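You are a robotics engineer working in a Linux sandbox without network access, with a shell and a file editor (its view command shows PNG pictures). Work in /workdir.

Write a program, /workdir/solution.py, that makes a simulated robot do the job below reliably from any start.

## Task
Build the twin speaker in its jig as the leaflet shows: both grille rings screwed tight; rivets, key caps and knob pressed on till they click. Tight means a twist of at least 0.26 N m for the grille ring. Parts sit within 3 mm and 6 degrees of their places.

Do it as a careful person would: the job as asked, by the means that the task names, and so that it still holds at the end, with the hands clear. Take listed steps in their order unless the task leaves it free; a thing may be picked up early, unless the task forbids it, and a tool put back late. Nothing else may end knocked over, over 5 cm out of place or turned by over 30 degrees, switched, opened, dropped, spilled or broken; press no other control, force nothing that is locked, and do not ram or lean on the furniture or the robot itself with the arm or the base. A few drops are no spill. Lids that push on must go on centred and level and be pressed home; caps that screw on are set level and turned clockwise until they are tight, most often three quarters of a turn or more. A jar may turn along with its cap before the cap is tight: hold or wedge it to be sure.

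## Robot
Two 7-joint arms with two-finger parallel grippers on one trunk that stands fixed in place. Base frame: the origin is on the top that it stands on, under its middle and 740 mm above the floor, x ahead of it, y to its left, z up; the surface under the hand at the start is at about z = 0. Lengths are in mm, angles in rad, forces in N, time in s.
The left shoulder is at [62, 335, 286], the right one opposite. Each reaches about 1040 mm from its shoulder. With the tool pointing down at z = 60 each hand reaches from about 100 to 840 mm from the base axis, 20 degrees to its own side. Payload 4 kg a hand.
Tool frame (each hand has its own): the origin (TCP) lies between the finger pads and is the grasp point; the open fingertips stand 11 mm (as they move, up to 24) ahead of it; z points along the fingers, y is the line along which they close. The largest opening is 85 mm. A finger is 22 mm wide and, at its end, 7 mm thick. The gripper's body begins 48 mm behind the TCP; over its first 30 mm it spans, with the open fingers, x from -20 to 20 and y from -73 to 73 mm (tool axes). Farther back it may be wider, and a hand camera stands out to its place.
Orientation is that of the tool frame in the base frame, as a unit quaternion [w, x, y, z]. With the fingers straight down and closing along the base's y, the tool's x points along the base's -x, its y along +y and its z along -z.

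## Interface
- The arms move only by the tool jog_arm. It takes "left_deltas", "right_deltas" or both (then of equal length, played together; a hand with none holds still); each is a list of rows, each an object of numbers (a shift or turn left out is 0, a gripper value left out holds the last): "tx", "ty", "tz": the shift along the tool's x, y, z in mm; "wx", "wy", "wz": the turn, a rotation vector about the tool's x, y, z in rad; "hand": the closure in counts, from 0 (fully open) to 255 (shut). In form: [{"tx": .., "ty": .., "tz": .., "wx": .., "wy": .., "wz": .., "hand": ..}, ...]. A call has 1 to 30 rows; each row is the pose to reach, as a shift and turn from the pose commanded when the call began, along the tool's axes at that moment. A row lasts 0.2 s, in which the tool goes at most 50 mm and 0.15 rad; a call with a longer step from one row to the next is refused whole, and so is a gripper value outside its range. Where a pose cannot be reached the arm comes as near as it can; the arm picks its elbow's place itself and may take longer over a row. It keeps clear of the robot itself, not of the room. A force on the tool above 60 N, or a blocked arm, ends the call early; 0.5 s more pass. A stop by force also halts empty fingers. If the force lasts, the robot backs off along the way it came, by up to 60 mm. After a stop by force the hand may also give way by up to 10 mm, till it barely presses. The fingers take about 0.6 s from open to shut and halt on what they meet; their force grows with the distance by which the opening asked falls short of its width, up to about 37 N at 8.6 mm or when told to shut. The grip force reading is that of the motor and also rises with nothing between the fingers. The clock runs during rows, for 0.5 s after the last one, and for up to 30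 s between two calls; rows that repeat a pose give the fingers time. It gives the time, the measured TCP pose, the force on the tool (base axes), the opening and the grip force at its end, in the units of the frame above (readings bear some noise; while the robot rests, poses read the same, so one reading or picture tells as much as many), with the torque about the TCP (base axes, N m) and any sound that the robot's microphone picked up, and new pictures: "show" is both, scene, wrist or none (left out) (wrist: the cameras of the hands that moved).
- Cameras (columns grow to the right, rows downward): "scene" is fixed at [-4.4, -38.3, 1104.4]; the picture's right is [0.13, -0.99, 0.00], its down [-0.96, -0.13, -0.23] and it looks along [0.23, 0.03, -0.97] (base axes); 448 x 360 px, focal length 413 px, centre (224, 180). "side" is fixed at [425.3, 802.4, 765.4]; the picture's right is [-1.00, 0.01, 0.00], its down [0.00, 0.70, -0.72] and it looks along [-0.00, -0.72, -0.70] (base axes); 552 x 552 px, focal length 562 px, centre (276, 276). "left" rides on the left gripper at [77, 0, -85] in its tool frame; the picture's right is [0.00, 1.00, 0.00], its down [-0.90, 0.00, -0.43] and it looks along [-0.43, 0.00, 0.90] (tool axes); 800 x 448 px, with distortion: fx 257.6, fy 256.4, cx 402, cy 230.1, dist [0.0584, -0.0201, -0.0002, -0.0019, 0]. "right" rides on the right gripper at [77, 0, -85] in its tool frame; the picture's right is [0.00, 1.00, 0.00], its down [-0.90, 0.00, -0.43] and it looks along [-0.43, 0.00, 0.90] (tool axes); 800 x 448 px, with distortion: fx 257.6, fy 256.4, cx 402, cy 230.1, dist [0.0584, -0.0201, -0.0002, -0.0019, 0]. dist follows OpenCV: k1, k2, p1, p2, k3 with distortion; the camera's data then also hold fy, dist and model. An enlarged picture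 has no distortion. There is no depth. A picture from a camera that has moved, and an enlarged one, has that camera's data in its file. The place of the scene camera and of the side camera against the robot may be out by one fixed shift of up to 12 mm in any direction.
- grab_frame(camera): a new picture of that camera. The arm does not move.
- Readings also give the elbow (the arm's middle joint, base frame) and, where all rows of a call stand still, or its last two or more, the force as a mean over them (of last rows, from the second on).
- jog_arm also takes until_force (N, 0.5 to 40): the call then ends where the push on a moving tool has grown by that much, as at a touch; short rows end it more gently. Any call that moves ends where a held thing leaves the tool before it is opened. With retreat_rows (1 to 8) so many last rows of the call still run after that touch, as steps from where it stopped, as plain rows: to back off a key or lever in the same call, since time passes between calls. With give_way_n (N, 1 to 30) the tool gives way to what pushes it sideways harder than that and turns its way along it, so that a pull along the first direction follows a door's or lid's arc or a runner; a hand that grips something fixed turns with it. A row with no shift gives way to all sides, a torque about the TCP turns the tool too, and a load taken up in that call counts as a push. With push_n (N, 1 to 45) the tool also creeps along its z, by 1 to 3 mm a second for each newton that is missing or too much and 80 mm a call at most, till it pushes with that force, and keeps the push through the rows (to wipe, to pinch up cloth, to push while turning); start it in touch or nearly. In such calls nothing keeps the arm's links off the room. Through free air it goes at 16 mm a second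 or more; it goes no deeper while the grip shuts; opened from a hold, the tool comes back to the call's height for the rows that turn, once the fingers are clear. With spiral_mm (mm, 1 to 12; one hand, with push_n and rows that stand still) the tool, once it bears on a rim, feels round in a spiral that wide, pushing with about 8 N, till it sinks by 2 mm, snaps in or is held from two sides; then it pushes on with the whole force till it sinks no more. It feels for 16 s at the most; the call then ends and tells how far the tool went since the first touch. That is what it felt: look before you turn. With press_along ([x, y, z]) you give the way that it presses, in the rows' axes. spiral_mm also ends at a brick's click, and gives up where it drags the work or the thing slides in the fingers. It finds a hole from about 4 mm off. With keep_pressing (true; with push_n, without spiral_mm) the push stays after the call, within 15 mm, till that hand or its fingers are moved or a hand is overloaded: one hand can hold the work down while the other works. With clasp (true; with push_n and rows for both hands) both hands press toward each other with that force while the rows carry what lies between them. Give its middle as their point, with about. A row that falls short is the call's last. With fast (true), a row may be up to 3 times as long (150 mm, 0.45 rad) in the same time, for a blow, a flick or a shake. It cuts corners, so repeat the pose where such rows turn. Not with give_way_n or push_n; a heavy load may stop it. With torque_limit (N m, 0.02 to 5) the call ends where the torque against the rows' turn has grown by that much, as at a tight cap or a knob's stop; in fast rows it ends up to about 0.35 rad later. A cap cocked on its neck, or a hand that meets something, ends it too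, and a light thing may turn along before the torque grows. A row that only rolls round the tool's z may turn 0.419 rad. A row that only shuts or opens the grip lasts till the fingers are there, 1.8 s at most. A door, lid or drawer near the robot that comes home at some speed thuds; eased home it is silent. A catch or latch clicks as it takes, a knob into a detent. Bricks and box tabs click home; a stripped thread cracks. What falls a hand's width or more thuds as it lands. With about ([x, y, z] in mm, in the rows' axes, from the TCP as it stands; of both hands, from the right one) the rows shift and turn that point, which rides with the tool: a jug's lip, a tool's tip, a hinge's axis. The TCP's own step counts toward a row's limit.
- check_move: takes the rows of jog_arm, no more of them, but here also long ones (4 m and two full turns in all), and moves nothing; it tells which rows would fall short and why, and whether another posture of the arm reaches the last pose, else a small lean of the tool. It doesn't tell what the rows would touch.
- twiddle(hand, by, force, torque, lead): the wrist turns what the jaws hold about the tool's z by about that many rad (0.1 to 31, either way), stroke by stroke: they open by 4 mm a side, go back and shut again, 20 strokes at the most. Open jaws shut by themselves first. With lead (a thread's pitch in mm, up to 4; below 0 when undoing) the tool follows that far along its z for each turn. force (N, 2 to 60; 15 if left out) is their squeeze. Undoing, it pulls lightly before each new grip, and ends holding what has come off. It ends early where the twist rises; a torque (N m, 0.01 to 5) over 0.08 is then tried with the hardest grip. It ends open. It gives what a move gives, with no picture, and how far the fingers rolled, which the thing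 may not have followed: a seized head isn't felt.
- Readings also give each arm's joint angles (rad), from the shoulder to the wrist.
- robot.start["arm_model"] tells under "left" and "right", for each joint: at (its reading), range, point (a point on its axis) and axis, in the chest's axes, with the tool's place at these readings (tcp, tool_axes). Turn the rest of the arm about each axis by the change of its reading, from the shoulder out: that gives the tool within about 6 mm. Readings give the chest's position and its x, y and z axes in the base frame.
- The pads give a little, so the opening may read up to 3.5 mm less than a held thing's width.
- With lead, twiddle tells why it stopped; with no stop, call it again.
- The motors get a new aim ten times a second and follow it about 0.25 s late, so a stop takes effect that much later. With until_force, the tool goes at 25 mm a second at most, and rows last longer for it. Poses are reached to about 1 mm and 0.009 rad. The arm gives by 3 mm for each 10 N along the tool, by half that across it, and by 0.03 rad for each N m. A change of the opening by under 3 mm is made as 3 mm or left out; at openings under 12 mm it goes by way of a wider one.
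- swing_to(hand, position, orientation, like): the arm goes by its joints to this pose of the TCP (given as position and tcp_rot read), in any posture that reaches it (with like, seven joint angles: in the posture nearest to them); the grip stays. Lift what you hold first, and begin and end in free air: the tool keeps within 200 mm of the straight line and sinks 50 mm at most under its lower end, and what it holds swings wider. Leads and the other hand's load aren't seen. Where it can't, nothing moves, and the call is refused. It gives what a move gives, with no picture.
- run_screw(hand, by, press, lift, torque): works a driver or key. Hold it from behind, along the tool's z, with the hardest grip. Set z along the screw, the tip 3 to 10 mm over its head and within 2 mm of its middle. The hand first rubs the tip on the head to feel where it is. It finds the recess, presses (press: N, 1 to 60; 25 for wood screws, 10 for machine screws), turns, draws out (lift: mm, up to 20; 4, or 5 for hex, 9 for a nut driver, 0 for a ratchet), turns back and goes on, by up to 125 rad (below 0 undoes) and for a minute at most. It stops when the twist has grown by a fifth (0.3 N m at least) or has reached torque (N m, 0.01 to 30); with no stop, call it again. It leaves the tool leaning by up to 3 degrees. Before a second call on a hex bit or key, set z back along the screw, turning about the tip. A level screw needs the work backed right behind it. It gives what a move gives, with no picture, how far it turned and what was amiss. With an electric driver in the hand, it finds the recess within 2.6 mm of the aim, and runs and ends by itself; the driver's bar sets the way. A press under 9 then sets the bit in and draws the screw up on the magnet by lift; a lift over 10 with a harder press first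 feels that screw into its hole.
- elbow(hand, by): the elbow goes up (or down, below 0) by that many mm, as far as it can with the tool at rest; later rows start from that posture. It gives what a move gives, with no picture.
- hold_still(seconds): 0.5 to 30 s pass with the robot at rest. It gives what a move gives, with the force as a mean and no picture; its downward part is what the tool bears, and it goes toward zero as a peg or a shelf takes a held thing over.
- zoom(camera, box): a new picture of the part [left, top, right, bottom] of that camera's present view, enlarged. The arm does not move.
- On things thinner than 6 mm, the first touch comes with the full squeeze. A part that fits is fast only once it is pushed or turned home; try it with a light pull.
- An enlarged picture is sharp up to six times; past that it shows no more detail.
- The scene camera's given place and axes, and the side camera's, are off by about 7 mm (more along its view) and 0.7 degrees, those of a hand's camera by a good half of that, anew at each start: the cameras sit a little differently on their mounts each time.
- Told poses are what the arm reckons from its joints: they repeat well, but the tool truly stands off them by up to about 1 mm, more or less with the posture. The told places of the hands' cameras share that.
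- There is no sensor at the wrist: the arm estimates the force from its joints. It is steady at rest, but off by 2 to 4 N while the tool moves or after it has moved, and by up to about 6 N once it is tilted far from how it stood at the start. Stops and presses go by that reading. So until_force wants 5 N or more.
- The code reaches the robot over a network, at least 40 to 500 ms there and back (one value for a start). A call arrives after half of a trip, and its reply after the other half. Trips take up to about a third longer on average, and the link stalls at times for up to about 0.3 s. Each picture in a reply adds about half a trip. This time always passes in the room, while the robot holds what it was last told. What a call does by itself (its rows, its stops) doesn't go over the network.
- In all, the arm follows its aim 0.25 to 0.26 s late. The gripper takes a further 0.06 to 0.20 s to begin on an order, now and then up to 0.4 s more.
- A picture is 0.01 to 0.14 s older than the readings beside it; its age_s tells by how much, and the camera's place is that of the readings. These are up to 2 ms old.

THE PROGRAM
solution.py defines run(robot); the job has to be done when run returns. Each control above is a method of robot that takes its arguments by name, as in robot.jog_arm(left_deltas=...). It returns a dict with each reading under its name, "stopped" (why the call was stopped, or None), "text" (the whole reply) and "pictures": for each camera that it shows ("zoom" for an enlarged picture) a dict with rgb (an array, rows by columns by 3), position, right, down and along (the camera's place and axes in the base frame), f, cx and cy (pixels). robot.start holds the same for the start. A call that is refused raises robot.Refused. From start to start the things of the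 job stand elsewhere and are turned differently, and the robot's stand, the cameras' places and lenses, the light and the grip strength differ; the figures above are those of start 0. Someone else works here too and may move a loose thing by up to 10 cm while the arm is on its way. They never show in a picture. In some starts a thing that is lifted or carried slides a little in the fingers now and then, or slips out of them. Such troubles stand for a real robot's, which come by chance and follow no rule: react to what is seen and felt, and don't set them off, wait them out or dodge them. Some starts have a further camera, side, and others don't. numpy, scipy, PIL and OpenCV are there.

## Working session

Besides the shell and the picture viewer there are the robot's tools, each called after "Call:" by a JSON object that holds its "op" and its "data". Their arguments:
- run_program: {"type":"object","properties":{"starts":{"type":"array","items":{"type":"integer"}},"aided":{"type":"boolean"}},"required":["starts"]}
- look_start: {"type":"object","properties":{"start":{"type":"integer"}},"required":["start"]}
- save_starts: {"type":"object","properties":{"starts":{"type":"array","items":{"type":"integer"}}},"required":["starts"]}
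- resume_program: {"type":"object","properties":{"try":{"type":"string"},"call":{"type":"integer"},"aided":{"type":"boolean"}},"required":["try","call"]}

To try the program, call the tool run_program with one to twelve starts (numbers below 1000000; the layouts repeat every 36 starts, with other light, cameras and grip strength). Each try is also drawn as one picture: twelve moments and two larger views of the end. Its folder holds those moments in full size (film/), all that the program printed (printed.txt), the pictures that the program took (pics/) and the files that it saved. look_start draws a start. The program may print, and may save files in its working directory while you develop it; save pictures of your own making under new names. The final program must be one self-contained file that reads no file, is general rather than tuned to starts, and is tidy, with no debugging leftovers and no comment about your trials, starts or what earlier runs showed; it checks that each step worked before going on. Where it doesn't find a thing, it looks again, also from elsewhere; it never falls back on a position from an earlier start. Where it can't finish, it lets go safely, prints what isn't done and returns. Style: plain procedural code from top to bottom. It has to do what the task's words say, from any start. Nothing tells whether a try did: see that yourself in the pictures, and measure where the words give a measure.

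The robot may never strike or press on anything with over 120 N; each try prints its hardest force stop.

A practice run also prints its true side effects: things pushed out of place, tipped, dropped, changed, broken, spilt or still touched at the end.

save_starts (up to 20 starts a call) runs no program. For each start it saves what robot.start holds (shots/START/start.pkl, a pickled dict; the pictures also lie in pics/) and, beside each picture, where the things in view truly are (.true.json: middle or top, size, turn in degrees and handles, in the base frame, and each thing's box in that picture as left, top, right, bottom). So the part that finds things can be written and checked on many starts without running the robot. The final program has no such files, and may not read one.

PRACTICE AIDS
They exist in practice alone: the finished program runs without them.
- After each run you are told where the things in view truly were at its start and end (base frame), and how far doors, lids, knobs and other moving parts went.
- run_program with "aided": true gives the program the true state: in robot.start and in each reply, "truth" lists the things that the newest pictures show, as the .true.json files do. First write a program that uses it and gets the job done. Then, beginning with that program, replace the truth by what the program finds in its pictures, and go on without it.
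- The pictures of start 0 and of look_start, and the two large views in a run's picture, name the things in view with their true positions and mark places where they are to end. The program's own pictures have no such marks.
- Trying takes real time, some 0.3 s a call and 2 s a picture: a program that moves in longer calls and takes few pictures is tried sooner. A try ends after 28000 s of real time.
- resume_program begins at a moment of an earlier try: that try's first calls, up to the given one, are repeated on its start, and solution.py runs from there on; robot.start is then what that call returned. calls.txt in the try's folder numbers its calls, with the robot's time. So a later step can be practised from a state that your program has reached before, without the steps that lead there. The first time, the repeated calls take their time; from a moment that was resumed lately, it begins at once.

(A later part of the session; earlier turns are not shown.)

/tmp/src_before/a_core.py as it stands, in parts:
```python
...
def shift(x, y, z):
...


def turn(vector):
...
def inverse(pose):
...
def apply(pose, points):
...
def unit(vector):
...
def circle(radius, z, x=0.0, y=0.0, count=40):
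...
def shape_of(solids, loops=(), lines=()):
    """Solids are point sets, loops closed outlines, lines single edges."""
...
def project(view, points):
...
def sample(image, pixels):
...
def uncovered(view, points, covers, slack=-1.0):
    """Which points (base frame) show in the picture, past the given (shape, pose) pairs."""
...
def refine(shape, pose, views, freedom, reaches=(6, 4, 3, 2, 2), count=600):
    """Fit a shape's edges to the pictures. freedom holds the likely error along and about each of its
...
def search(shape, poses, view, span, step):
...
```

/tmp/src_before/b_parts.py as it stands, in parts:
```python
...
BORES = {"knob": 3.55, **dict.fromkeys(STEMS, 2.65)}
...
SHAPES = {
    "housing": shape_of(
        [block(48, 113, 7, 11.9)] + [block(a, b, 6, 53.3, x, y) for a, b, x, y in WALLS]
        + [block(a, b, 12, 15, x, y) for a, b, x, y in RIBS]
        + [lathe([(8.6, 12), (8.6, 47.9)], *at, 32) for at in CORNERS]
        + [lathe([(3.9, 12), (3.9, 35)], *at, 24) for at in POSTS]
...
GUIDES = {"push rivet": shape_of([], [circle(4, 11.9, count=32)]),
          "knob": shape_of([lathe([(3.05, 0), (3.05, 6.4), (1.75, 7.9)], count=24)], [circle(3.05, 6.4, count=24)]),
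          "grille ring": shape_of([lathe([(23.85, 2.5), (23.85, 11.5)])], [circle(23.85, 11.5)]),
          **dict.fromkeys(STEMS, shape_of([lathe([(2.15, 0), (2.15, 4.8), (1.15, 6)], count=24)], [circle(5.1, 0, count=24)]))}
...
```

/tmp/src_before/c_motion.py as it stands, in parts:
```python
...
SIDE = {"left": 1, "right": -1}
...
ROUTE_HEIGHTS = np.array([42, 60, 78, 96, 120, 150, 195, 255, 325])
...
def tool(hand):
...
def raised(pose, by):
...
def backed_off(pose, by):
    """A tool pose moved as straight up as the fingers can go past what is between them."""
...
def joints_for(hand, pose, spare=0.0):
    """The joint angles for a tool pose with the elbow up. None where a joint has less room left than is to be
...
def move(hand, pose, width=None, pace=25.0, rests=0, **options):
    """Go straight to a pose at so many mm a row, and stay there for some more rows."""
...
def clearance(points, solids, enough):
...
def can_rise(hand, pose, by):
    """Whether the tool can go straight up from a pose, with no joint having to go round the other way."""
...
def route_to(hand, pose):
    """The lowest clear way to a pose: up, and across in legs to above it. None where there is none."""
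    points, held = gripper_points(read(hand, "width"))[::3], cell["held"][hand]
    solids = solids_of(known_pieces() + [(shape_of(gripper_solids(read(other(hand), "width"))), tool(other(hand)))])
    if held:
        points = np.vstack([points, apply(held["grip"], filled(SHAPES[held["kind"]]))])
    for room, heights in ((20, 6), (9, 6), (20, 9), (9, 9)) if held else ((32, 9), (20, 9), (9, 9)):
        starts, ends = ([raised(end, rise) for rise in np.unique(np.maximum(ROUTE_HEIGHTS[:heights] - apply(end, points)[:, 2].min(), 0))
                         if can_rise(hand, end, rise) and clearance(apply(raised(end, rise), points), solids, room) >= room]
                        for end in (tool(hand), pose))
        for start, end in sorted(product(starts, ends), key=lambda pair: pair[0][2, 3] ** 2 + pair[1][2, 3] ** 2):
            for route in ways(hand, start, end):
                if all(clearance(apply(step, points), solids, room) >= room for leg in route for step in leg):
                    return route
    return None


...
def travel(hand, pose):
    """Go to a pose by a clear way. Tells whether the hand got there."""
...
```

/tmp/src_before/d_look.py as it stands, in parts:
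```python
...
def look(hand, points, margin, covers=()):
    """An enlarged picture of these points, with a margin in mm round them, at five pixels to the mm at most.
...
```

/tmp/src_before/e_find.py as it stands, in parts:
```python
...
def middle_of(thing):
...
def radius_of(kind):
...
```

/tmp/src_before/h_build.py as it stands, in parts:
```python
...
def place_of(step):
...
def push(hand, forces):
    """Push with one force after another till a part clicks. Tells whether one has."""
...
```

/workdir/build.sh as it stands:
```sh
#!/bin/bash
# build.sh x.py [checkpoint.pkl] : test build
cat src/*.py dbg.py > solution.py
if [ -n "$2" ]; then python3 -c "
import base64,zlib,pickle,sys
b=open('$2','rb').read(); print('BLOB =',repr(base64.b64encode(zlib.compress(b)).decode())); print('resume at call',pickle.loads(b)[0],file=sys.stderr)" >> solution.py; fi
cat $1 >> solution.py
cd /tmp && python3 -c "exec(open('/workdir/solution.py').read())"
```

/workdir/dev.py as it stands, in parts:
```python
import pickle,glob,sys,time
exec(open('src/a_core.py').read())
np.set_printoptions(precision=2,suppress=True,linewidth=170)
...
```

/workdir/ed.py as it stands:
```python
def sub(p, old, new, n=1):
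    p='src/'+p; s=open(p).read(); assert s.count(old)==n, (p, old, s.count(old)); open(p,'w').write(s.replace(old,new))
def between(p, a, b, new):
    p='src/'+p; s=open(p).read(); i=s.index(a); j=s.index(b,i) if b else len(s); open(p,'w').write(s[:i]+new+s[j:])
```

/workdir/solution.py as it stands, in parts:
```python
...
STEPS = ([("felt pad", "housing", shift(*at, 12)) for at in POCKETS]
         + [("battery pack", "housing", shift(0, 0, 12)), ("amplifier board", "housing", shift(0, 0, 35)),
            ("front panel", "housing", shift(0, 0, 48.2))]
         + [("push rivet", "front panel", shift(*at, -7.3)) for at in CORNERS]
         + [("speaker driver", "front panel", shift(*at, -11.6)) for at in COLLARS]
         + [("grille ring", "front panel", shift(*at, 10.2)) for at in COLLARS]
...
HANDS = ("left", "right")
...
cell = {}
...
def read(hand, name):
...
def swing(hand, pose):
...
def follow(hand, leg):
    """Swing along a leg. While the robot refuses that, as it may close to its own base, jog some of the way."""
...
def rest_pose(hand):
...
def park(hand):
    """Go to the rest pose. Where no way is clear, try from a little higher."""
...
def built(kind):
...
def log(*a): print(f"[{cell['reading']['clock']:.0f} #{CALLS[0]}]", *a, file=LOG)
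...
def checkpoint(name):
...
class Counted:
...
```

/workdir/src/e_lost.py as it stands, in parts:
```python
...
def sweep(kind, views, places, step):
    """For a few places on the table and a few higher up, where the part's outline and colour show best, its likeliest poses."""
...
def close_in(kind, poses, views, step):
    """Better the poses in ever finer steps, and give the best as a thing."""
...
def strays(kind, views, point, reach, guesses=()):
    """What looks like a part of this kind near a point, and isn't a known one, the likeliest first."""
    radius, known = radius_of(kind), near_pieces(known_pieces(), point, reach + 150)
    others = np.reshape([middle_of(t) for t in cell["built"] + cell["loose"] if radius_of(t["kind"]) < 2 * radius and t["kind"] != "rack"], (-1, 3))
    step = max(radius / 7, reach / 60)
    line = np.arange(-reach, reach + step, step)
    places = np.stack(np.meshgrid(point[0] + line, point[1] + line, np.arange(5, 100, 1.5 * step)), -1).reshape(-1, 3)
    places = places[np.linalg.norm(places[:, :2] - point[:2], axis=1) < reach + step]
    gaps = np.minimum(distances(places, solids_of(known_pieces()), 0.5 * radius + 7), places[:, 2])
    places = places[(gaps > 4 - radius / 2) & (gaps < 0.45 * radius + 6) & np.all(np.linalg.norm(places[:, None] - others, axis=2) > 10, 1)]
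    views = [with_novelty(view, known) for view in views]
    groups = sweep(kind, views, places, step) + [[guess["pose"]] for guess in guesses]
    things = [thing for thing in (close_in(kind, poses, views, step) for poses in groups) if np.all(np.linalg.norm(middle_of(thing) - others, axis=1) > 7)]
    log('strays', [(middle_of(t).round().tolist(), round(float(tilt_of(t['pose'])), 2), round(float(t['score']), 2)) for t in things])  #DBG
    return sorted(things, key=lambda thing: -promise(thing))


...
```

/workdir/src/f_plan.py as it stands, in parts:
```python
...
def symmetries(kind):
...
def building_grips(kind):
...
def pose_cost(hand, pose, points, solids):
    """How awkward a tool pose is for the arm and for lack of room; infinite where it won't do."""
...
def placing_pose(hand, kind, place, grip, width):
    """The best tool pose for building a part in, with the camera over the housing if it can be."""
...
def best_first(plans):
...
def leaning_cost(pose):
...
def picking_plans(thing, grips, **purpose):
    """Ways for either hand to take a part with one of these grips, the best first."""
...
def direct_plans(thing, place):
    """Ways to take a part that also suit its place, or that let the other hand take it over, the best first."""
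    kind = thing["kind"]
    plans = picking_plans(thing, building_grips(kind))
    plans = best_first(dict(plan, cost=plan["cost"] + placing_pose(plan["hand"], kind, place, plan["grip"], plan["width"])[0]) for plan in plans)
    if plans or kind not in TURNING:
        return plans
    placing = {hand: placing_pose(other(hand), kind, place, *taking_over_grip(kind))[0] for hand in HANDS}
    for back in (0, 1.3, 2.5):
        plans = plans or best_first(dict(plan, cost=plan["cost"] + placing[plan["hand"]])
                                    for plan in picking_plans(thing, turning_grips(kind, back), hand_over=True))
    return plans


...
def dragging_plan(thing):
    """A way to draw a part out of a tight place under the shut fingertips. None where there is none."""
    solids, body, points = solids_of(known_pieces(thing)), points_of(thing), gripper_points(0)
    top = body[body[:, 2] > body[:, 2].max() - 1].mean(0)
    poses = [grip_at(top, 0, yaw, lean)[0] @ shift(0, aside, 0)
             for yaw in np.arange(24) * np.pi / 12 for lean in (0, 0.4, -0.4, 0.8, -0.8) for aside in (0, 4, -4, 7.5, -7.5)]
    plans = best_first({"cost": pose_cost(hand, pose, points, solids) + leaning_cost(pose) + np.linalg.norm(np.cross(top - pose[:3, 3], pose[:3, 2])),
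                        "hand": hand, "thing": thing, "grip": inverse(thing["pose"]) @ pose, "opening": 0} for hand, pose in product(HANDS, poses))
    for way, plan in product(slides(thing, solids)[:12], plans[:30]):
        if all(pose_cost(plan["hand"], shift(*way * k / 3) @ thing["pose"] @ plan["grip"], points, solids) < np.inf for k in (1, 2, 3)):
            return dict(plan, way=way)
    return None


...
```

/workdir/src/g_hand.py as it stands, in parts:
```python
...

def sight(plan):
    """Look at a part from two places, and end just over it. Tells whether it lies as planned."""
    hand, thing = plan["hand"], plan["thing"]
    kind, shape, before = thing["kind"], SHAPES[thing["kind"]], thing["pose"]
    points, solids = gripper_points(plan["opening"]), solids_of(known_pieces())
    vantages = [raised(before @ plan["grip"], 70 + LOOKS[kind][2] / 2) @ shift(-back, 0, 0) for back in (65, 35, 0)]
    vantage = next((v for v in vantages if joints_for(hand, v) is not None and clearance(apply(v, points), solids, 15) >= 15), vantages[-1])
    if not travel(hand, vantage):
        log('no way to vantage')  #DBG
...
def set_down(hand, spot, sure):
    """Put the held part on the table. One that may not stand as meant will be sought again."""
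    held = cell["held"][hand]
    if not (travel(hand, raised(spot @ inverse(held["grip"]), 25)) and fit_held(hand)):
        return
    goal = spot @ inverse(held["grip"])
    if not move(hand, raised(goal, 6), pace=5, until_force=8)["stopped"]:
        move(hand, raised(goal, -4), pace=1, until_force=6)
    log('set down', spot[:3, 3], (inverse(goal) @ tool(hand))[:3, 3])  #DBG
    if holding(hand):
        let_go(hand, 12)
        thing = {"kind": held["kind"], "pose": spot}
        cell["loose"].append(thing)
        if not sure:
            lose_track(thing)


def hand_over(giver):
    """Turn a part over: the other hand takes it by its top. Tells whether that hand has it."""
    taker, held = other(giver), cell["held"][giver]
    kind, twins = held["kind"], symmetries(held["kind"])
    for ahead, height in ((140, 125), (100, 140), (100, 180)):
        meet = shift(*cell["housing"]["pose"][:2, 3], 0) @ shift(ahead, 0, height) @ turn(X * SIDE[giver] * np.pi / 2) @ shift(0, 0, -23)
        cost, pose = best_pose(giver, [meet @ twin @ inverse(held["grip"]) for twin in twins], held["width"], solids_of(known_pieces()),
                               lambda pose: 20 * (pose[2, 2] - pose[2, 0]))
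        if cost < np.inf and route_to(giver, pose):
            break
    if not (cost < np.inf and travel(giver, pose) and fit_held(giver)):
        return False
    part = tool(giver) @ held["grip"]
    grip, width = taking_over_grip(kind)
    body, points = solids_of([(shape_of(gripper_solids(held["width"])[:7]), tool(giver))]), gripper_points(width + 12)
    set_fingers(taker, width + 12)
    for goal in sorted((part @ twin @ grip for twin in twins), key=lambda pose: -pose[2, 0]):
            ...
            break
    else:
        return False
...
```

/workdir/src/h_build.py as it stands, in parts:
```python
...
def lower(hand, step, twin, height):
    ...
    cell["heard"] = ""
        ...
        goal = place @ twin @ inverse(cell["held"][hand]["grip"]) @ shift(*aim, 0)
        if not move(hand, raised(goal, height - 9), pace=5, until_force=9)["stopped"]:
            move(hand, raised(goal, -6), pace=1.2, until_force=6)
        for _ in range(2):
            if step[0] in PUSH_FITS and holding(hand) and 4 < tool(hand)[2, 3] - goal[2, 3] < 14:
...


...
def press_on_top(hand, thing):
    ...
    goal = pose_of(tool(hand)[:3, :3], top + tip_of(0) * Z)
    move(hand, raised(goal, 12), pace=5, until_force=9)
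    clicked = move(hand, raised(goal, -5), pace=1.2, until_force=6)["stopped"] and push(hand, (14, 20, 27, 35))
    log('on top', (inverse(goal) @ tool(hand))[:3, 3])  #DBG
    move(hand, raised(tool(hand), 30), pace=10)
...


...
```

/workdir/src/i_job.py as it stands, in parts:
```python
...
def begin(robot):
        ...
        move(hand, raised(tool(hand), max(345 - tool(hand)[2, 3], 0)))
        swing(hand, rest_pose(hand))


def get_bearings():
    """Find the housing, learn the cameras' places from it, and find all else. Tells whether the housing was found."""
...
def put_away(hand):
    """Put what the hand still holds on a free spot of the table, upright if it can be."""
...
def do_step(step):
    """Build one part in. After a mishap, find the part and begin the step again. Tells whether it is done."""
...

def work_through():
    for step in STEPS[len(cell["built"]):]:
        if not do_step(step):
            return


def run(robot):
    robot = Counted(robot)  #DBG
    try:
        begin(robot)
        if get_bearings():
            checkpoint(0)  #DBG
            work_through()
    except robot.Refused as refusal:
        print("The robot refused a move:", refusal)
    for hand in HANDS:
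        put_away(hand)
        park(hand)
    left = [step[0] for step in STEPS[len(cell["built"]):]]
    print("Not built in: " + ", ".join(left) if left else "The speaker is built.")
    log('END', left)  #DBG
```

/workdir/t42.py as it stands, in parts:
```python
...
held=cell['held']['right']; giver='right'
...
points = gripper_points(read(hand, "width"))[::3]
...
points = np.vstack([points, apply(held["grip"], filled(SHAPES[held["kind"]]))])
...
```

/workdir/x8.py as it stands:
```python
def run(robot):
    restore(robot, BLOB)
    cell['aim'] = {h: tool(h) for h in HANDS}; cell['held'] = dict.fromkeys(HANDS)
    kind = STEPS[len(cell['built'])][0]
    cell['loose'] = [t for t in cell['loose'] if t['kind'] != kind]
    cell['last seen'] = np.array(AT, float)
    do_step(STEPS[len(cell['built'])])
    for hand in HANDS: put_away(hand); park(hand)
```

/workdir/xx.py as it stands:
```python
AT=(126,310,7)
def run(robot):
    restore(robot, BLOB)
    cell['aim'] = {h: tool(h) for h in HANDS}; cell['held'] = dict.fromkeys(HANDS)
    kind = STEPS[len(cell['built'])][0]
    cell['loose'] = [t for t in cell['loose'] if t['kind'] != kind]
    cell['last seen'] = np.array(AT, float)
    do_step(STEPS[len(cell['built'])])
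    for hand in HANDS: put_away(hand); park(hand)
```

```bash
cd /workdir; python3 lg.py 033 '.' 0 9999 170; (echo 'AT=(126,310,7)'; cat x8.py) > xx.py; ./build.sh xx.py runs/031_start3/cp_8.pkl
```

```text
== runs/033_start2
721 find again red key cap [291. 129. 25.] 130
728 strays [([291.0, 129.0, 59.0], 0.02, 0.63), ([295.0, 112.0, 55.0], 1.25, 0.37), ([288.0, 129.0, 66.0], 0.7, 0.38)]
735 strays [([291.0, 129.0, 60.0], 0.01, 0.79), ([293.0, 131.0, 65.0], 0.81, 0.54), ([291.0, 125.0, 54.0], 0.51, 0.26), ([291.0, 129.0, 60.0], 0.01, 0.79)]
735 PLAN red key cap ('left', 21.7, array([-0.01, 0. , -1.]), 0, ['way'])
738 look1 red key cap 0.82 [-0.08 0.11 -0.17] 0.01
740 look2 red key cap 0.97 [0.05 0.09 0.02] [290.58 129.26 53.42]
742 drag [-19.05 -11. 0.] -0.436519934899394
742 left [285.3, 123.0, 88.9] F [-2.1, -0.2, 1.0] T [-0.07, -0.36, -0.03] w 0.0 12.4
744 left [266.0, 112.3, 87.7] F [0.2, 0.0, -1.3] T [0.04, -0.1, 0.06] w 0.0 12.5
745 find again red key cap [290.49 129.18 25.] 130
752 strays [([284.0, 124.0, 59.0], 1.54, 0.85), ([294.0, 112.0, 57.0], 1.54, 0.38), ([284.0, 125.0, 60.0], 1.36, 0.74)]
759 strays [([283.0, 124.0, 61.0], 1.54, 0.9), ([285.0, 123.0, 63.0], 1.13, 0.48), ([282.0, 121.0, 48.0], 1.51, 0.29), ([283.0, 124.0, 61.0], 1.54, 0.9)]
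759 PLAN red key cap ('right', 8.2, array([1. , 0. , -0.03]), 0, ['way'])
763 look1 red key cap 0.99 [-0.66 -0.07 -0.95] 0.01
765 look2 red key cap 0.98 [0.35 0.22 -0.45] [287.27 128.03 59.11]
767 drag [-9.83 -9.97 0.] -0.9306356622408316
767 right [282.3, 123.6, 89.2] F [-1.8, 0.5, 2.7] T [-0.11, -0.2, 0.13] w 0.0 12.0
769 right [273.0, 113.5, 90.1] F [-0.9, 0.7, 6.0] T [0.05, 0.09, 0.0] w 0.0 12.6
770 find again red key cap [282.98 123.84 25.] 130
777 strays [([284.0, 123.0, 60.0], 1.56, 0.95), ([284.0, 123.0, 61.0], 1.67, 0.77), ([291.0, 108.0, 55.0], 1.36, 0.38)]
784 strays [([283.0, 123.0, 60.0], 1.55, 0.96), ([284.0, 123.0, 55.0], 1.6, 0.53), ([283.0, 123.0, 60.0], 1.55, 0.96)]
784 PLAN red key cap ('right', 12.2, array([1. , 0. , -0.02]), 0, ['way'])
787 look1 red key cap 0.98 [0.05 0.02 -0.03] 0.02
789 look2 red key cap 0.94 [-0.07 -0.05 -0.36] [287.92 126.75 59.37]
791 drag [-10.46 -9.3 0.] -0.38902496271307996
791 right [282.8, 118.4, 89.5] F [0.5, 0.0, 2.2] T [0.03, 0.08, 0.07] w 0.0 17.1
793 right [272.6, 108.3, 87.5] F [-0.5, -0.5, 0.0] T [0.2, 0.07, 0.0] w 0.0 17.5
794 find again red key cap [283.5 122.69 25.] 130
801 strays [([284.0, 122.0, 60.0], 1.53, 0.91), ([292.0, 107.0, 54.0], 1.38, 0.44), ([286.0, 124.0, 56.0], 0.8, 0.6)]
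808 strays [([284.0, 122.0, 60.0], 1.56, 0.96), ([284.0, 122.0, 55.0], 1.51, 0.44), ([284.0, 122.0, 60.0], 1.55, 0.94)]
808 PLAN red key cap ('right', 12.9, array([1. , 0. , -0.01]), 0, ['way'])
811 look1 red key cap 0.99 [0.18 0.44 -0.82] 0.02
813 look2 red key cap 1.0 [-0.1 -0.24 0.24] [288.97 126.13 59.06]
815 drag [-11.18 -8.42 0.] -0.19670087740308873
815 right [283.7, 118.7, 89.5] F [-1.5, 1.0, 2.4] T [-0.09, -0.1, 0.07] w 0.0 15.9
817 right [272.6, 109.7, 88.0] F [-1.0, 1.0, 1.6] T [-0.07, 0.01, 0.08] w 0.0 16.4
818 find again red key cap [284.19 122.5 25.] 130
825 strays [([286.0, 121.0, 59.0], 1.54, 0.91), ([285.0, 121.0, 58.0], 1.55, 0.72)]
832 strays [([286.0, 121.0, 60.0], 1.56, 0.89), ([284.0, 120.0, 56.0], 1.58, 0.57), ([287.0, 123.0, 65.0], 1.61, 0.47), ([286.0, 121.0, 60.0], 1.57, 0.9)]
832 PLAN red key cap ('right', 14.8, array([-1., -0., -0.]), 0, ['way'])
835 look1 red key cap 0.98 [0.01 -0.27 -0.45] 0.01
837 look2 red key cap 0.95 [-0.13 -0.07 -0.64] [291.14 123.07 58.46]
839 drag [-7.49 -2.81 0.] -0.35149195816998713
839 right [276.4, 121.5, 89.0] F [-1.2, 2.6, 2.1] T [-0.24, -0.08, 0.05] w 0.0 18.0
841 right [269.5, 117.8, 87.4] F [-1.3, 1.7, 1.8] T [-0.05, -0.02, 0.07] w 0.0 18.0
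842 find again red key cap [285.52 120.96 25.] 130
849 strays [([287.0, 122.0, 60.0], 1.54, 0.87), ([286.0, 123.0, 57.0], 1.59, 0.71), ([290.0, 118.0, 65.0], 1.41, 0.48)]
856 strays [([287.0, 123.0, 60.0], 1.58, 0.85), ([286.0, 123.0, 54.0], 1.38, 0.41), ([287.0, 123.0, 60.0], 1.58, 0.85)]
856 PLAN red key cap ('left', 17.7, array([1. , 0. , 0.01]), 0, ['way'])
860 look1 red key cap 0.98 [0.57 -0.07 -0.79] 0.02
862 look2 red key cap 0.97 [-0.18 0.09 1.82] [292.6 125.64 60.93]
864 drag [-12.4 -6.5 0.] -1.0090393856125672
864 left [278.4, 121.6, 89.5] F [-2.1, 1.1, 1.1] T [-0.13, -0.16, 0.02] w 0.0 16.1
866 left [266.3, 116.0, 87.8] F [-0.9, -0.7, -1.1] T [0.02, -0.1, 0.04] w 0.0 16.2
867 find again red key cap [287.33 122.77 25.] 130
874 strays [([279.0, 117.0, 59.0], 3.11, 1.03)]
881 strays [([279.0, 116.0, 60.0], 3.14, 1.06), ([279.0, 116.0, 60.0], 3.14, 1.06)]
881 PLAN red key cap ('right', 28.7, array([0., -0., 1.]), 25.3, ['hand_over'])
885 look1 red key cap 1.0 [-0.5 -0.08 0.] 0.0
887 look2 red key cap 0.98 [0.11 -0.17 -0.54] [278.32 116.12 65.21]
889 right [278.1, 116.5, 85.6] F [-0.5, 0.1, 2.9] T [0.13, -0.03, 0.01] w 12.5 21.9
895 held 1.0 [-0.99 -0. -0.55] [0. 0. 0.]
901 left [449.9, 96.0, 124.4] F [-6.2, 0.7, 2.0] T [0.21, -0.01, 1.01] w 12.8 21.8
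905 place red key cap left 7.8
909 held 0.96 [-0.24 0.17 -0.97] [0. 0. 0.]
910 locate amplifier board [0.71 0.73] [0.69 2.05 0.39] -4.5 [310.96 90.9 34.64]
910 peg 0.97 [0.37 0.24 0.]
912 touch red key cap (0, 0) [0.31 0.04 -1.83] [-0.51 -4.32 0.27]
912 left [295.1, 108.8, 87.9] F [-1.0, -1.1, -0.5] T [0.19, -0.13, 0.09] w 12.8 21.6
913 >> jog_arm ['heard: snap'] {'heard': 'snap'}
913 push 12
913 left [295.2, 108.8, 86.7] F [-3.1, 1.2, 12.0] T [0.13, -0.08, 0.14] w 12.8 21.6
916 SEAT red key cap 1.0 0.39 [0.29 -0.11 0.22] [-0.09 0.68 -0.]
916 checkpoint 14resume at call 640
```

Call:
{"op": "resume_program", "data": {"try": "031_start3", "call": 689}}

```text
start 3: the program ran to its end; ended at 2653 s after 120 calls; force stops 0; side effects: none; picture: runs/034_start3/film.png
truly, at the start (base frame, mm): battery pack middle [212.0, 211.0, 10.0], turned -7.0 degrees; felt pad middle [194.0, 397.0, 8.0], turned 53.0 degrees; felt pad middle [93.0, 142.0, 8.0], turned -121.0 degrees; amplifier board middle [114.0, -7.0, 15.0], turned -153.0 degrees; front panel middle [391.0, 324.0, 7.0], turned -160.0 degrees; speaker driver middle [340.0, -215.0, 17.0], turned 157.0 degrees; speaker driver middle [250.0, -287.0, 17.0], turned 155.0 degrees; grille ring middle [497.0, -276.0, 10.0], turned -129.0 degrees; grille ring middle [398.0, -298.0, 10.0], turned 73.0 degrees; push rivet middle [282.0, 197.0, 12.0], turned 45.0 degrees; push rivet middle [423.0, 116.0, 12.0], turned -9.0 degrees; push rivet middle [204.0, -196.0, 12.0], turned -61.0 degrees; push rivet middle [374.0, 4.0, 12.0], turned -68.0 degrees; red key cap middle [337.0, -288.0, 6.0], turned 63.0 degrees; white key cap middle [326.0, -357.0, 6.0], turned 30.0 degrees; yellow key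 cap middle [57.0, -91.0, 6.0], turned -34.0 degrees
truly, at the end (base frame, mm): battery pack middle [260.0, -10.0, 22.0], turned -90.0 degrees; felt pad middle [260.0, 58.0, 20.0], turned -90.0 degrees; felt pad middle [260.0, -78.0, 20.0], turned -90.0 degrees; amplifier board middle [260.0, -10.0, 50.0], turned -90.0 degrees; front panel middle [260.0, -10.0, 55.0], turned -90.0 degrees; speaker driver middle [340.0, -215.0, 17.0], turned 157.0 degrees; speaker driver middle [250.0, -287.0, 17.0], turned 155.0 degrees; grille ring middle [497.0, -276.0, 10.0], turned -129.0 degrees; grille ring middle [398.0, -298.0, 10.0], turned 73.0 degrees; push rivet middle [224.0, 91.0, 53.0], turned -75.0 degrees; push rivet middle [296.0, -111.0, 53.0], turned 20.0 degrees; push rivet middle [224.0, -111.0, 53.0], turned 178.0 degrees; push rivet middle [296.0, 91.0, 53.0], turned 36.0 degrees; red key cap middle [337.0, -288.0, 6.0], turned 63.0 degrees; white key cap middle [326.0, -357.0, 6.0], turned 30.0 degrees; yellow key cap middle [57.0, -91.0, 6.0], turned -34.0 degrees
```

```bash
cd /workdir; python3 lg.py 034 '.' 0 9999 170
```

```text
== runs/034_start3
640 find again push rivet [126. 310. 25.] 130
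649 strays [([125.0, 310.0, 6.0], 1.59, 0.84), ([126.0, 305.0, 12.0], 3.01, 0.62), ([126.0, 306.0, 11.0], 2.84, 0.65)]
658 strays [([125.0, 310.0, 7.0], 1.61, 0.91), ([126.0, 305.0, 12.0], 3.01, 0.47), ([130.0, 310.0, 13.0], 1.58, 0.39), ([125.0, 310.0, 7.0], 1.61, 0.91)]
658 PLAN push rivet ('left', 29.7, array([0.68, -0.58, 0.45]), 0, ['way'])
661 look1 push rivet 0.88 [-0.12 -0.63 -0.25] 0.0
663 look2 push rivet 0.87 [0.03 -0.11 -0.02] [126.54 320.8 7.16]
665 drag [-6.27 -59.67 0.] 1.709088139342029
665 left [136.2, 307.9, 37.7] F [-1.6, 1.5, 2.4] T [0.0, -0.26, 0.18] w 0.0 28.2
667 left [129.6, 248.1, 35.6] F [-1.0, 1.1, -0.3] T [-0.08, 0.12, 0.07] w 0.0 28.5
668 find again push rivet [125.36 309.37 25.] 130
683 survey [('rack', [400.0, -94.0, 8.0], 0.96), ('grille ring', [398.0, -298.0, 10.0], 0.97), ('grille ring', [497.0, -276.0, 10.0], 0.94), ('speaker driver', [251.0, -2
683 find again push rivet [122.62 294.45 25.] 30
700 >> jog_arm ['right hand out of reach, approached as far as the arm can: row 3 (row 3: the arm would meet the other arm; short by 22.0 mm and 0.0 rad)']
704 strays [([122.0, 293.0, 12.0], 3.14, 0.92), ([119.0, 297.0, 4.0], 2.58, 0.0)]
717 strays [([122.0, 293.0, 11.0], 3.13, 0.73), ([118.0, 290.0, 5.0], 1.42, 0.55), ([122.0, 293.0, 11.0], 3.13, 0.73)]
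717 PLAN push rivet ('right', 33.3, array([0.68, 0.39, 0.62]), 18, ['hand_over'])
724 look1 push rivet 0.87 [-0.07 -0.13 -0.31] 0.01
726 look2 push rivet 0.9 [0.93 -0.08 1.48] [122.84 292.91 24.05]
728 right [133.7, 286.6, 35.2] F [0.9, 2.6, 1.9] T [-0.27, 0.04, 0.36] w 6.0 32.1
730 REFUSED swing_to it found no way there; nothing moved
733 held 0.93 [-0.84 -0.01 1.46] [0.61 -6.79 2.22]
739 left [400.7, 6.5, 125.0] F [-2.0, -0.4, 0.2] T [-0.04, 0.13, 0.62] w 13.6 34.9
742 place push rivet left 10.3
749 held 0.87 [-0.12 -0.68 0.94] [0.65 9.79 0.53]
750 locate front panel [0.95 0.96] [0.23 -0.19 0.56] -0.5 [259.79 -10.9 48.54]
750 peg 1.0 [0.09 -0.49 0.]
752 touch push rivet (0, 0) [-0.41 0.54 -1.16] [2.8 -0.16 -2.]
752 left [296.2, -112.6, 82.7] F [-3.3, 2.5, 1.0] T [-0.38, -0.38, -0.21] w 13.6 34.8
753 push 12
753 left [296.3, -113.0, 82.4] F [-3.7, 4.4, 12.4] T [-0.37, -0.29, -0.2] w 13.6 34.6
754 >> jog_arm ['heard: snap'] {'heard': 'snap'}
754 push 18
754 left [296.1, -112.5, 81.3] F [-6.0, 8.3, 18.8] T [-0.3, -0.31, -0.18] w 13.6 35.0
757 SEAT push rivet 0.99 0.17 [-0.14 0.05 -0.01] [-0.02 -0.94 -0.]
757 checkpoint 9
```

```bash
cd /workdir && python3 - <<'E'
from ed import *
sub('i_job.py','''        swing(hand, rest_pose(hand))
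''','''        follow(hand, [rest_pose(hand)])
''')
sub('e_lost.py','''    groups = sweep(kind, views, places, step) + [[guess["pose"]] for guess in guesses]''','''    groups = (sweep(kind, views, places, step) if len(places) else []) + [[guess["pose"]] for guess in guesses]''')
between('i_job.py','def work_through():',None,'''def work_through():
    for step in STEPS[len(cell["built"]):]:
        if not do_step(step):
            return


def run(robot):
    robot = Counted(robot)  #DBG
    begin(robot)
    try:
        if get_bearings():
            checkpoint(0)  #DBG
            work_through()
    except robot.Refused as refusal:
        print("The robot refused a move:", refusal)
    for hand in HANDS:
        try:
            put_away(hand)
            park(hand)
        except robot.Refused as refusal:
            print(f"The {hand} hand is not clear:", refusal)
    left = [step[0] for step in STEPS[len(cell["built"]):]]
    print("Not built in: " + ", ".join(left) if left else "The speaker is built.")
    log('END', left)  #DBG
''')
s=open('src/a_core.py').read()
open('src/a_core.py','w').write('''"""Builds the twin speaker in its jig, step by step as the leaflet shows.

The hand cameras are calibrated on the housing, and the parts are found by fitting their shapes to the
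pictures. Each part is taken, turned over or set down for a better grip if need be, lowered on its place,
made fast and checked. A part that slips out or has been moved is sought again.
"""
'''+s)
E
cat > final.sh <<'E'
#!/bin/bash
cat src/*.py | grep -v '#DBG' > solution.py
cd /tmp && python3 -c "exec(open('/workdir/solution.py').read())"
E
chmod +x final.sh && ./final.sh && wc solution.py && (python3 -m pyflakes solution.py 2>&1 | head); python3 - <<'E'
import ast,re
s=open('/workdir/solution.py').read(); t=ast.parse(s)
names=[n.name for n in t.body if isinstance(n,ast.FunctionDef)]+[e.id for n in t.body if isinstance(n,ast.Assign) for x in n.targets for e in ast.walk(x) if isinstance(e,ast.Name)]
print([n for n in names if len(re.findall(r'\b'+n+r'\b',s))<2])
for f in ast.walk(t):
    if isinstance(f,ast.FunctionDef):
        loads={n.id for n in ast.walk(f) if isinstance(n,ast.Name) and isinstance(n.ctx,ast.Load)}
        stores={n.id for n in ast.walk(f) if isinstance(n,ast.Name) and isinstance(n.ctx,ast.Store)}|{a.arg for a in f.args.args}
        if stores-loads-{'_'}: print(f.name,stores-loads-{'_'})
print(max(map(len,s.split('\n'))), sum(len(l)>140 for l in s.split('\n')))
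E
grep -l crack runs/0[23]*/log.txt | head; cat runs/030_*/log.txt runs/029_*/log.txt | grep -o "heard: [a-z ,]*" | sort | uniq -c
```

```text
 1912 12610 95952 solution.py
python3.13: No module named pyflakes
['run']
155 11
    112 heard: snap
```

```bash
cd /workdir && python3 - <<'E'
from ed import *
sub('i_job.py','''    begin(robot)
    try:
''','''    try:
        begin(robot)
''')
E
grep -n '.\{137,\}' src/*.py | grep -v '#DBG'
```

```text
src/b_parts.py:49:    "knob": shape_of([lathe([(10.8, 0), (10.8, 15.9), (9.65, 17.2)])], [circle(10.8, 15.9), circle(9.65, 17.2), circle(BORES["knob"], 0)]),
src/c_motion.py:53:    twist, nod, roll = np.arctan2(local[1, 2], local[0, 2]), np.arccos(np.clip(local[2, 2], -1, 1)), np.arctan2(-local[2, 1], local[2, 0])
src/c_motion.py:55:    if min(bend - 0.45, 2.52 - bend, nod - 0.15, 2 - nod, 2.8 - abs(twist), 2.88 - abs(roll), 2.4 - abs(bearing), past_post / 3) < spare:
src/c_motion.py:191:    return np.vstack([shape["points"][::3]] + [(s * corners + (1 - s) * corners[:, None]).reshape(-1, 3) for s in (0.125, 0.25, 0.375, 0.5)])
src/c_motion.py:234:        starts, ends = ([raised(end, rise) for rise in np.unique(np.maximum(ROUTE_HEIGHTS[:heights] - apply(end, points)[:, 2].min(), 0))
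src/e_lost.py:61:    return sum(refine(shape_of([], [circle(BORES[kind], 0)]), pose, [view], [0.5, 0.5, 0.5, 0, 0, 0], (3, 2))[1] - 0.55 for view in facing)
src/e_lost.py:73:        news.append(np.mean(sample(view["novelty"], project(view, points)) * uncovered(view, points, view["covers"])) if len(points) else 0)
src/e_lost.py:98:    others = np.reshape([middle_of(t) for t in cell["built"] + cell["loose"] if radius_of(t["kind"]) < 2 * radius and t["kind"] != "rack"], (-1, 3))
src/e_lost.py:104:    places = places[(gaps > 4 - radius / 2) & (gaps < 0.45 * radius + 6) & np.all(np.linalg.norm(places[:, None] - others, axis=2) > 10, 1)]
src/e_lost.py:107:    things = [thing for thing in (close_in(kind, poses, views, step) for poses in groups) if np.all(np.linalg.norm(middle_of(thing) - others, axis=1) > 7)]
src/e_lost.py:115:    poses = [(2 * np.linalg.norm(lean) + rise / 300, shift(*point) @ turn(lean) @ looking_at((0, 0, 0), distance + rise, roll) @ shift(85, 0, 0))
src/f_plan.py:70:    if room < 1.5 or any(clearance(apply(backed_off(pose, by), points[::2]), solids, least) < least for by, least in ((20, 1), (60, 8))):
src/f_plan.py:72:    tried = sum(np.linalg.norm(pose[:3, 3] - old[:3, 3]) < 12 and np.linalg.norm(rotvec(inverse(old) @ pose)) < 0.6 for old in cell["failed"])
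src/f_plan.py:116:    plans = best_first(dict(plan, cost=plan["cost"] + placing_pose(plan["hand"], kind, place, plan["grip"], plan["width"])[0]) for plan in plans)
src/f_plan.py:181:        return (all(clearance(body + unit(way) * s, solids, 1) > min(tightest + s / 8, 0) for s in np.arange(np.linalg.norm(way), 0, -2))
src/f_plan.py:194:    plans = best_first({"cost": pose_cost(hand, pose, points, solids) + leaning_cost(pose) + np.linalg.norm(np.cross(top - pose[:3, 3], pose[:3, 2])),
src/f_plan.py:195:                        "hand": hand, "thing": thing, "grip": inverse(thing["pose"]) @ pose, "opening": 0} for hand, pose in product(HANDS, poses))
src/g_hand.py:38:    vantage = next((v for v in vantages if joints_for(hand, v) is not None and clearance(apply(v, points), solids, 15) >= 15), vantages[-1])
src/g_hand.py:93:        if move(hand, raised(goal, 8), pace=4, until_force=9)["stopped"] or move(hand, raised(goal, -4), pace=1.2, until_force=6)["stopped"]:
src/g_hand.py:160:        meet = shift(*cell["housing"]["pose"][:2, 3], 0) @ shift(ahead, 0, height) @ turn(X * SIDE[giver] * np.pi / 2) @ shift(0, 0, -23)
src/g_hand.py:172:        if joints_for(taker, goal, 0.1) is not None and clearance(apply(goal, points), body, 8) >= 8 and travel(taker, goal @ shift(0, 0, -50)):
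src/h_build.py:26:    view = look(hand, [place_of(step)[:3, 3], apply(tool(hand), [60, 0, 40])], 45, [(SHAPES[kind], tool(hand) @ cell["held"][hand]["grip"])])
src/h_build.py:39:        place, found = refine(GUIDES[kind], search(GUIDES[kind], [place_of(step)], view, 2.5, 0.5), [view], [1, 1, 0, 0, 0, 0], (3, 2, 2))
```

```bash
cd /workdir && python3 - <<'E'
from ed import *
sub('b_parts.py','''(9.65, 17.2)])], [circle(10.8, 15.9)''','''(9.65, 17.2)])],
                     [circle(10.8, 15.9)''')
sub('c_motion.py','''    twist, nod, roll = np.arctan2(local[1, 2], local[0, 2]), np.arccos(np.clip(local[2, 2], -1, 1)), np.arctan2(-local[2, 1], local[2, 0])
''','''    twist, roll = np.arctan2(local[1, 2], local[0, 2]), np.arctan2(-local[2, 1], local[2, 0])
    nod = np.arccos(np.clip(local[2, 2], -1, 1))
''')
sub('c_motion.py','''    if min(bend - 0.45, 2.52 - bend, nod - 0.15, 2 - nod, 2.8 - abs(twist), 2.88 - abs(roll), 2.4 - abs(bearing), past_post / 3) < spare:
''','''    room = min(bend - 0.45, 2.52 - bend, nod - 0.15, 2 - nod, 2.8 - abs(twist), 2.88 - abs(roll), 2.4 - abs(bearing))
    if min(room, past_post / 3) < spare:
''')
sub('c_motion.py','''    return np.vstack([shape["points"][::3]] + [(s * corners + (1 - s) * corners[:, None]).reshape(-1, 3) for s in (0.125, 0.25, 0.375, 0.5)])
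''','''    between = [(s * corners + (1 - s) * corners[:, None]).reshape(-1, 3) for s in (0.125, 0.25, 0.375, 0.5)]
    return np.vstack([shape["points"][::3]] + between)
''')
between('c_motion.py','''    for room, heights in ((20, 6)''','''        for start, end in sorted(''','''
    def clear_above(end, heights, room):
        rises = np.unique(np.maximum(heights - apply(end, points)[:, 2].min(), 0))
        return [raised(end, rise) for rise in rises
                if can_rise(hand, end, rise) and clearance(apply(raised(end, rise), points), solids, room) >= room]

    for room, count in ((20, 6), (9, 6), (20, 9), (9, 9)) if held else ((32, 9), (20, 9), (9, 9)):
        starts, ends = (clear_above(end, ROUTE_HEIGHTS[:count], room) for end in (tool(hand), pose))
''')
sub('e_lost.py','''    return sum(refine(shape_of([], [circle(BORES[kind], 0)]), pose, [view], [0.5, 0.5, 0.5, 0, 0, 0], (3, 2))[1] - 0.55 for view in facing)
''','''    bore = shape_of([], [circle(BORES[kind], 0)])
    return sum(refine(bore, pose, [view], [0.5, 0.5, 0.5, 0, 0, 0], (3, 2))[1] - 0.55 for view in facing)
''')
sub('e_lost.py','''        news.append(np.mean(sample(view["novelty"], project(view, points)) * uncovered(view, points, view["covers"])) if len(points) else 0)
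''','''        new = sample(view["novelty"], project(view, points)) * uncovered(view, points, view["covers"]) if len(points) else 0
        news.append(np.mean(new))
''')
sub('e_lost.py','''    others = np.reshape([middle_of(t) for t in cell["built"] + cell["loose"] if radius_of(t["kind"]) < 2 * radius and t["kind"] != "rack"], (-1, 3))
''','''    others = np.reshape([middle_of(thing) for thing in cell["built"] + cell["loose"]
                         if radius_of(thing["kind"]) < 2 * radius and thing["kind"] != "rack"], (-1, 3))
''')
sub('e_lost.py','''    places = places[(gaps > 4 - radius / 2) & (gaps < 0.45 * radius + 6) & np.all(np.linalg.norm(places[:, None] - others, axis=2) > 10, 1)]
''','''    places = places[(gaps > 4 - radius / 2) & (gaps < 0.45 * radius + 6)]
    places = places[np.all(np.linalg.norm(places[:, None] - others, axis=2) > 10, 1)]
''')
sub('e_lost.py','''    things = [thing for thing in (close_in(kind, poses, views, step) for poses in groups) if np.all(np.linalg.norm(middle_of(thing) - others, axis=1) > 7)]
''','''    things = [close_in(kind, poses, views, step) for poses in groups]
    things = [thing for thing in things if np.all(np.linalg.norm(middle_of(thing) - others, axis=1) > 7)]
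''')
sub('e_lost.py','''    poses = [(2 * np.linalg.norm(lean) + rise / 300, shift(*point) @''','''    poses = [(2 * np.linalg.norm(lean) + rise / 300,
              shift(*point) @''')
sub('f_plan.py','''    if room < 1.5 or any(clearance(apply(backed_off(pose, by), points[::2]), solids, least) < least for by, least in ((20, 1), (60, 8))):
''','''    if room < 1.5 or any(clearance(apply(backed_off(pose, by), points[::2]), solids, least) < least
                         for by, least in ((20, 1), (60, 8))):
''')
sub('f_plan.py','''@ pose)) < 0.6 for old in cell["failed"])''','''@ pose)) < 0.6
                for old in cell["failed"])''')
sub('f_plan.py','''    plans = picking_plans(thing, building_grips(kind))
    plans = best_first(dict(plan, cost=plan["cost"] + placing_pose(plan["hand"], kind, place, plan["grip"], plan["width"])[0]) for plan in plans)
''','''    plans = best_first(dict(plan, cost=plan["cost"] + placing_pose(plan["hand"], kind, place, plan["grip"], plan["width"])[0])
                       for plan in picking_plans(thing, building_grips(kind)))
''')
sub('f_plan.py','''        return (all(clearance(body + unit(way) * s, solids, 1) > min(tightest + s / 8, 0) for s in np.arange(np.linalg.norm(way), 0, -2))
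''','''        stretches = np.arange(np.linalg.norm(way), 0, -2)
        return (all(clearance(body + unit(way) * s, solids, 1) > min(tightest + s / 8, 0) for s in stretches)
''')
between('f_plan.py','''    plans = best_first({"cost": pose_cost(hand, pose, points, solids) + leaning_cost(pose) + np''','''    for way, plan in product(slides''','''
    def cost(hand, pose):
        off_middle = np.linalg.norm(np.cross(top - pose[:3, 3], pose[:3, 2]))
        return pose_cost(hand, pose, points, solids) + leaning_cost(pose) + off_middle

    plans = best_first({"cost": cost(hand, pose), "hand": hand, "thing": thing, "grip": inverse(thing["pose"]) @ pose, "opening": 0}
                       for hand, pose in product(HANDS, poses))
''')
sub('f_plan.py','''        if all(pose_cost(plan["hand"], shift(*way * k / 3) @ thing["pose"] @ plan["grip"], points, solids) < np.inf for k in (1, 2, 3)):''',
'''        if all(cost(plan["hand"], shift(*way * k / 3) @ thing["pose"] @ plan["grip"]) < np.inf for k in (1, 2, 3)):''')
sub('g_hand.py','''    vantage = next((v for v in vantages if joints_for(hand, v) is not None and clearance(apply(v, points), solids, 15) >= 15), vantages[-1])
    if not travel(hand, vantage):
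''','''    clear = [v for v in vantages if joints_for(hand, v) is not None and clearance(apply(v, points), solids, 15) >= 15]
    if not travel(hand, clear[0] if clear else vantages[-1]):
''')
sub('g_hand.py','''def sight(plan):''','''def feel_down(hand, goal, slow_from):
    """Go down to a pose and a little past it, slowly from a height over it, till something is touched. Tells whether it was."""
    return bool(move(hand, raised(goal, slow_from), pace=5, until_force=9)["stopped"]
                or move(hand, raised(goal, -6), pace=1.2, until_force=6)["stopped"])


def sight(plan):''')
sub('g_hand.py','''        if move(hand, raised(goal, 8), pace=4, until_force=9)["stopped"] or move(hand, raised(goal, -4), pace=1.2, until_force=6)["stopped"]:
''','''        if feel_down(hand, goal, 8):
''')
sub('g_hand.py','''    if not move(hand, raised(goal, 6), pace=5, until_force=8)["stopped"]:
        move(hand, raised(goal, -4), pace=1, until_force=6)
''','''    feel_down(hand, goal, 7)
''')
sub('g_hand.py','''    kind, twins = held["kind"], symmetries(held["kind"])
''','''    kind, twins = held["kind"], symmetries(held["kind"])
    sideways = turn(X * SIDE[giver] * np.pi / 2) @ shift(0, 0, -23)
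''')
sub('g_hand.py','''shift(ahead, 0, height) @ turn(X * SIDE[giver] * np.pi / 2) @ shift(0, 0, -23)''','''shift(ahead, 0, height) @ sideways''')
sub('g_hand.py','''        if joints_for(taker, goal, 0.1) is not None and clearance(apply(goal, points), body, 8) >= 8 and travel(taker, goal @ shift(0, 0, -50)):
''','''        fits = joints_for(taker, goal, 0.1) is not None and clearance(apply(goal, points), body, 8) >= 8
        if fits and travel(taker, goal @ shift(0, 0, -50)):
''')
sub('h_build.py','''    view = look(hand, [place_of(step)[:3, 3], apply(tool(hand), [60, 0, 40])], 45, [(SHAPES[kind], tool(hand) @ cell["held"][hand]["grip"])])
''','''    held = (SHAPES[kind], tool(hand) @ cell["held"][hand]["grip"])
    view = look(hand, [place_of(step)[:3, 3], apply(tool(hand), [60, 0, 40])], 45, [held])
''')
sub('h_build.py','''        place, found = refine(GUIDES[kind], search(GUIDES[kind], [place_of(step)], view, 2.5, 0.5), [view], [1, 1, 0, 0, 0, 0], (3, 2, 2))
''','''        start = search(GUIDES[kind], [place_of(step)], view, 2.5, 0.5)
        place, found = refine(GUIDES[kind], start, [view], [1, 1, 0, 0, 0, 0], (3, 2, 2))
''')
sub('h_build.py','''        if not move(hand, raised(goal, height - 9), pace=5, until_force=9)["stopped"]:
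            move(hand, raised(goal, -6), pace=1.2, until_force=6)
''','''        feel_down(hand, goal, height - 9)
''')
sub('h_build.py','''    move(hand, raised(goal, 12), pace=5, until_force=9)
    clicked = move(hand, raised(goal, -5), pace=1.2, until_force=6)["stopped"] and push(hand, (14, 20, 27, 35))
''','''    clicked = feel_down(hand, goal, 12) and push(hand, (14, 20, 27, 35))
''')
E
python3 t46.py | cut -c1-120 | grep -v '^  ' ; python3 t42.py | tail -4; ./build.sh x0.py
```

```text
[array([ -6., -60.,   0.]), array([ -3., -35.,   0.]), array([ 6., 60.,  0.]), array([ -2., -22.,   0.]), array([ -1., -
('left', np.float64(29.593430501761574), array([ -5.81, -59.72,   0.  ]), array([[  0.6 ,   0.5 ,  -0.62, 136.64],
[('cost', np.float64(29.593430501761574)), ('hand', 'left'), ('opening', 0), ('way', array([ -5.81, -59.72,   0.  ]))] 3
[array([-19., -11.,   0.]), array([-21.,  -6.,   0.]), array([-16., -16.,   0.]), array([-21.,   6.,   0.]), array([-12.
('left', np.float64(20.883465082691714), array([-19.05, -11.  ,   0.  ]), array([[  0.87,  -0.5 ,  -0.  , 286.74],
[('cost', np.float64(20.883465082691714)), ('hand', 'left'), ('opening', 0), ('way', array([-19.05, -11.  ,   0.  ]))] 1
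140 125 -13.912359176186598 [-0.08  1.21  0.    2.1  -1.49  1.56 -2.71] False
100 170 -13.681928393535713 [-0.09  1.1   0.    2.28 -1.48  1.55 -2.64] True
120 200 -11.950478391457267 [-0.08  1.    0.    2.24 -1.49  1.56 -2.51] True
100 125 -13.925165645068459 [-0.09  1.24  0.    2.22 -1.49  1.54 -2.57] True
```

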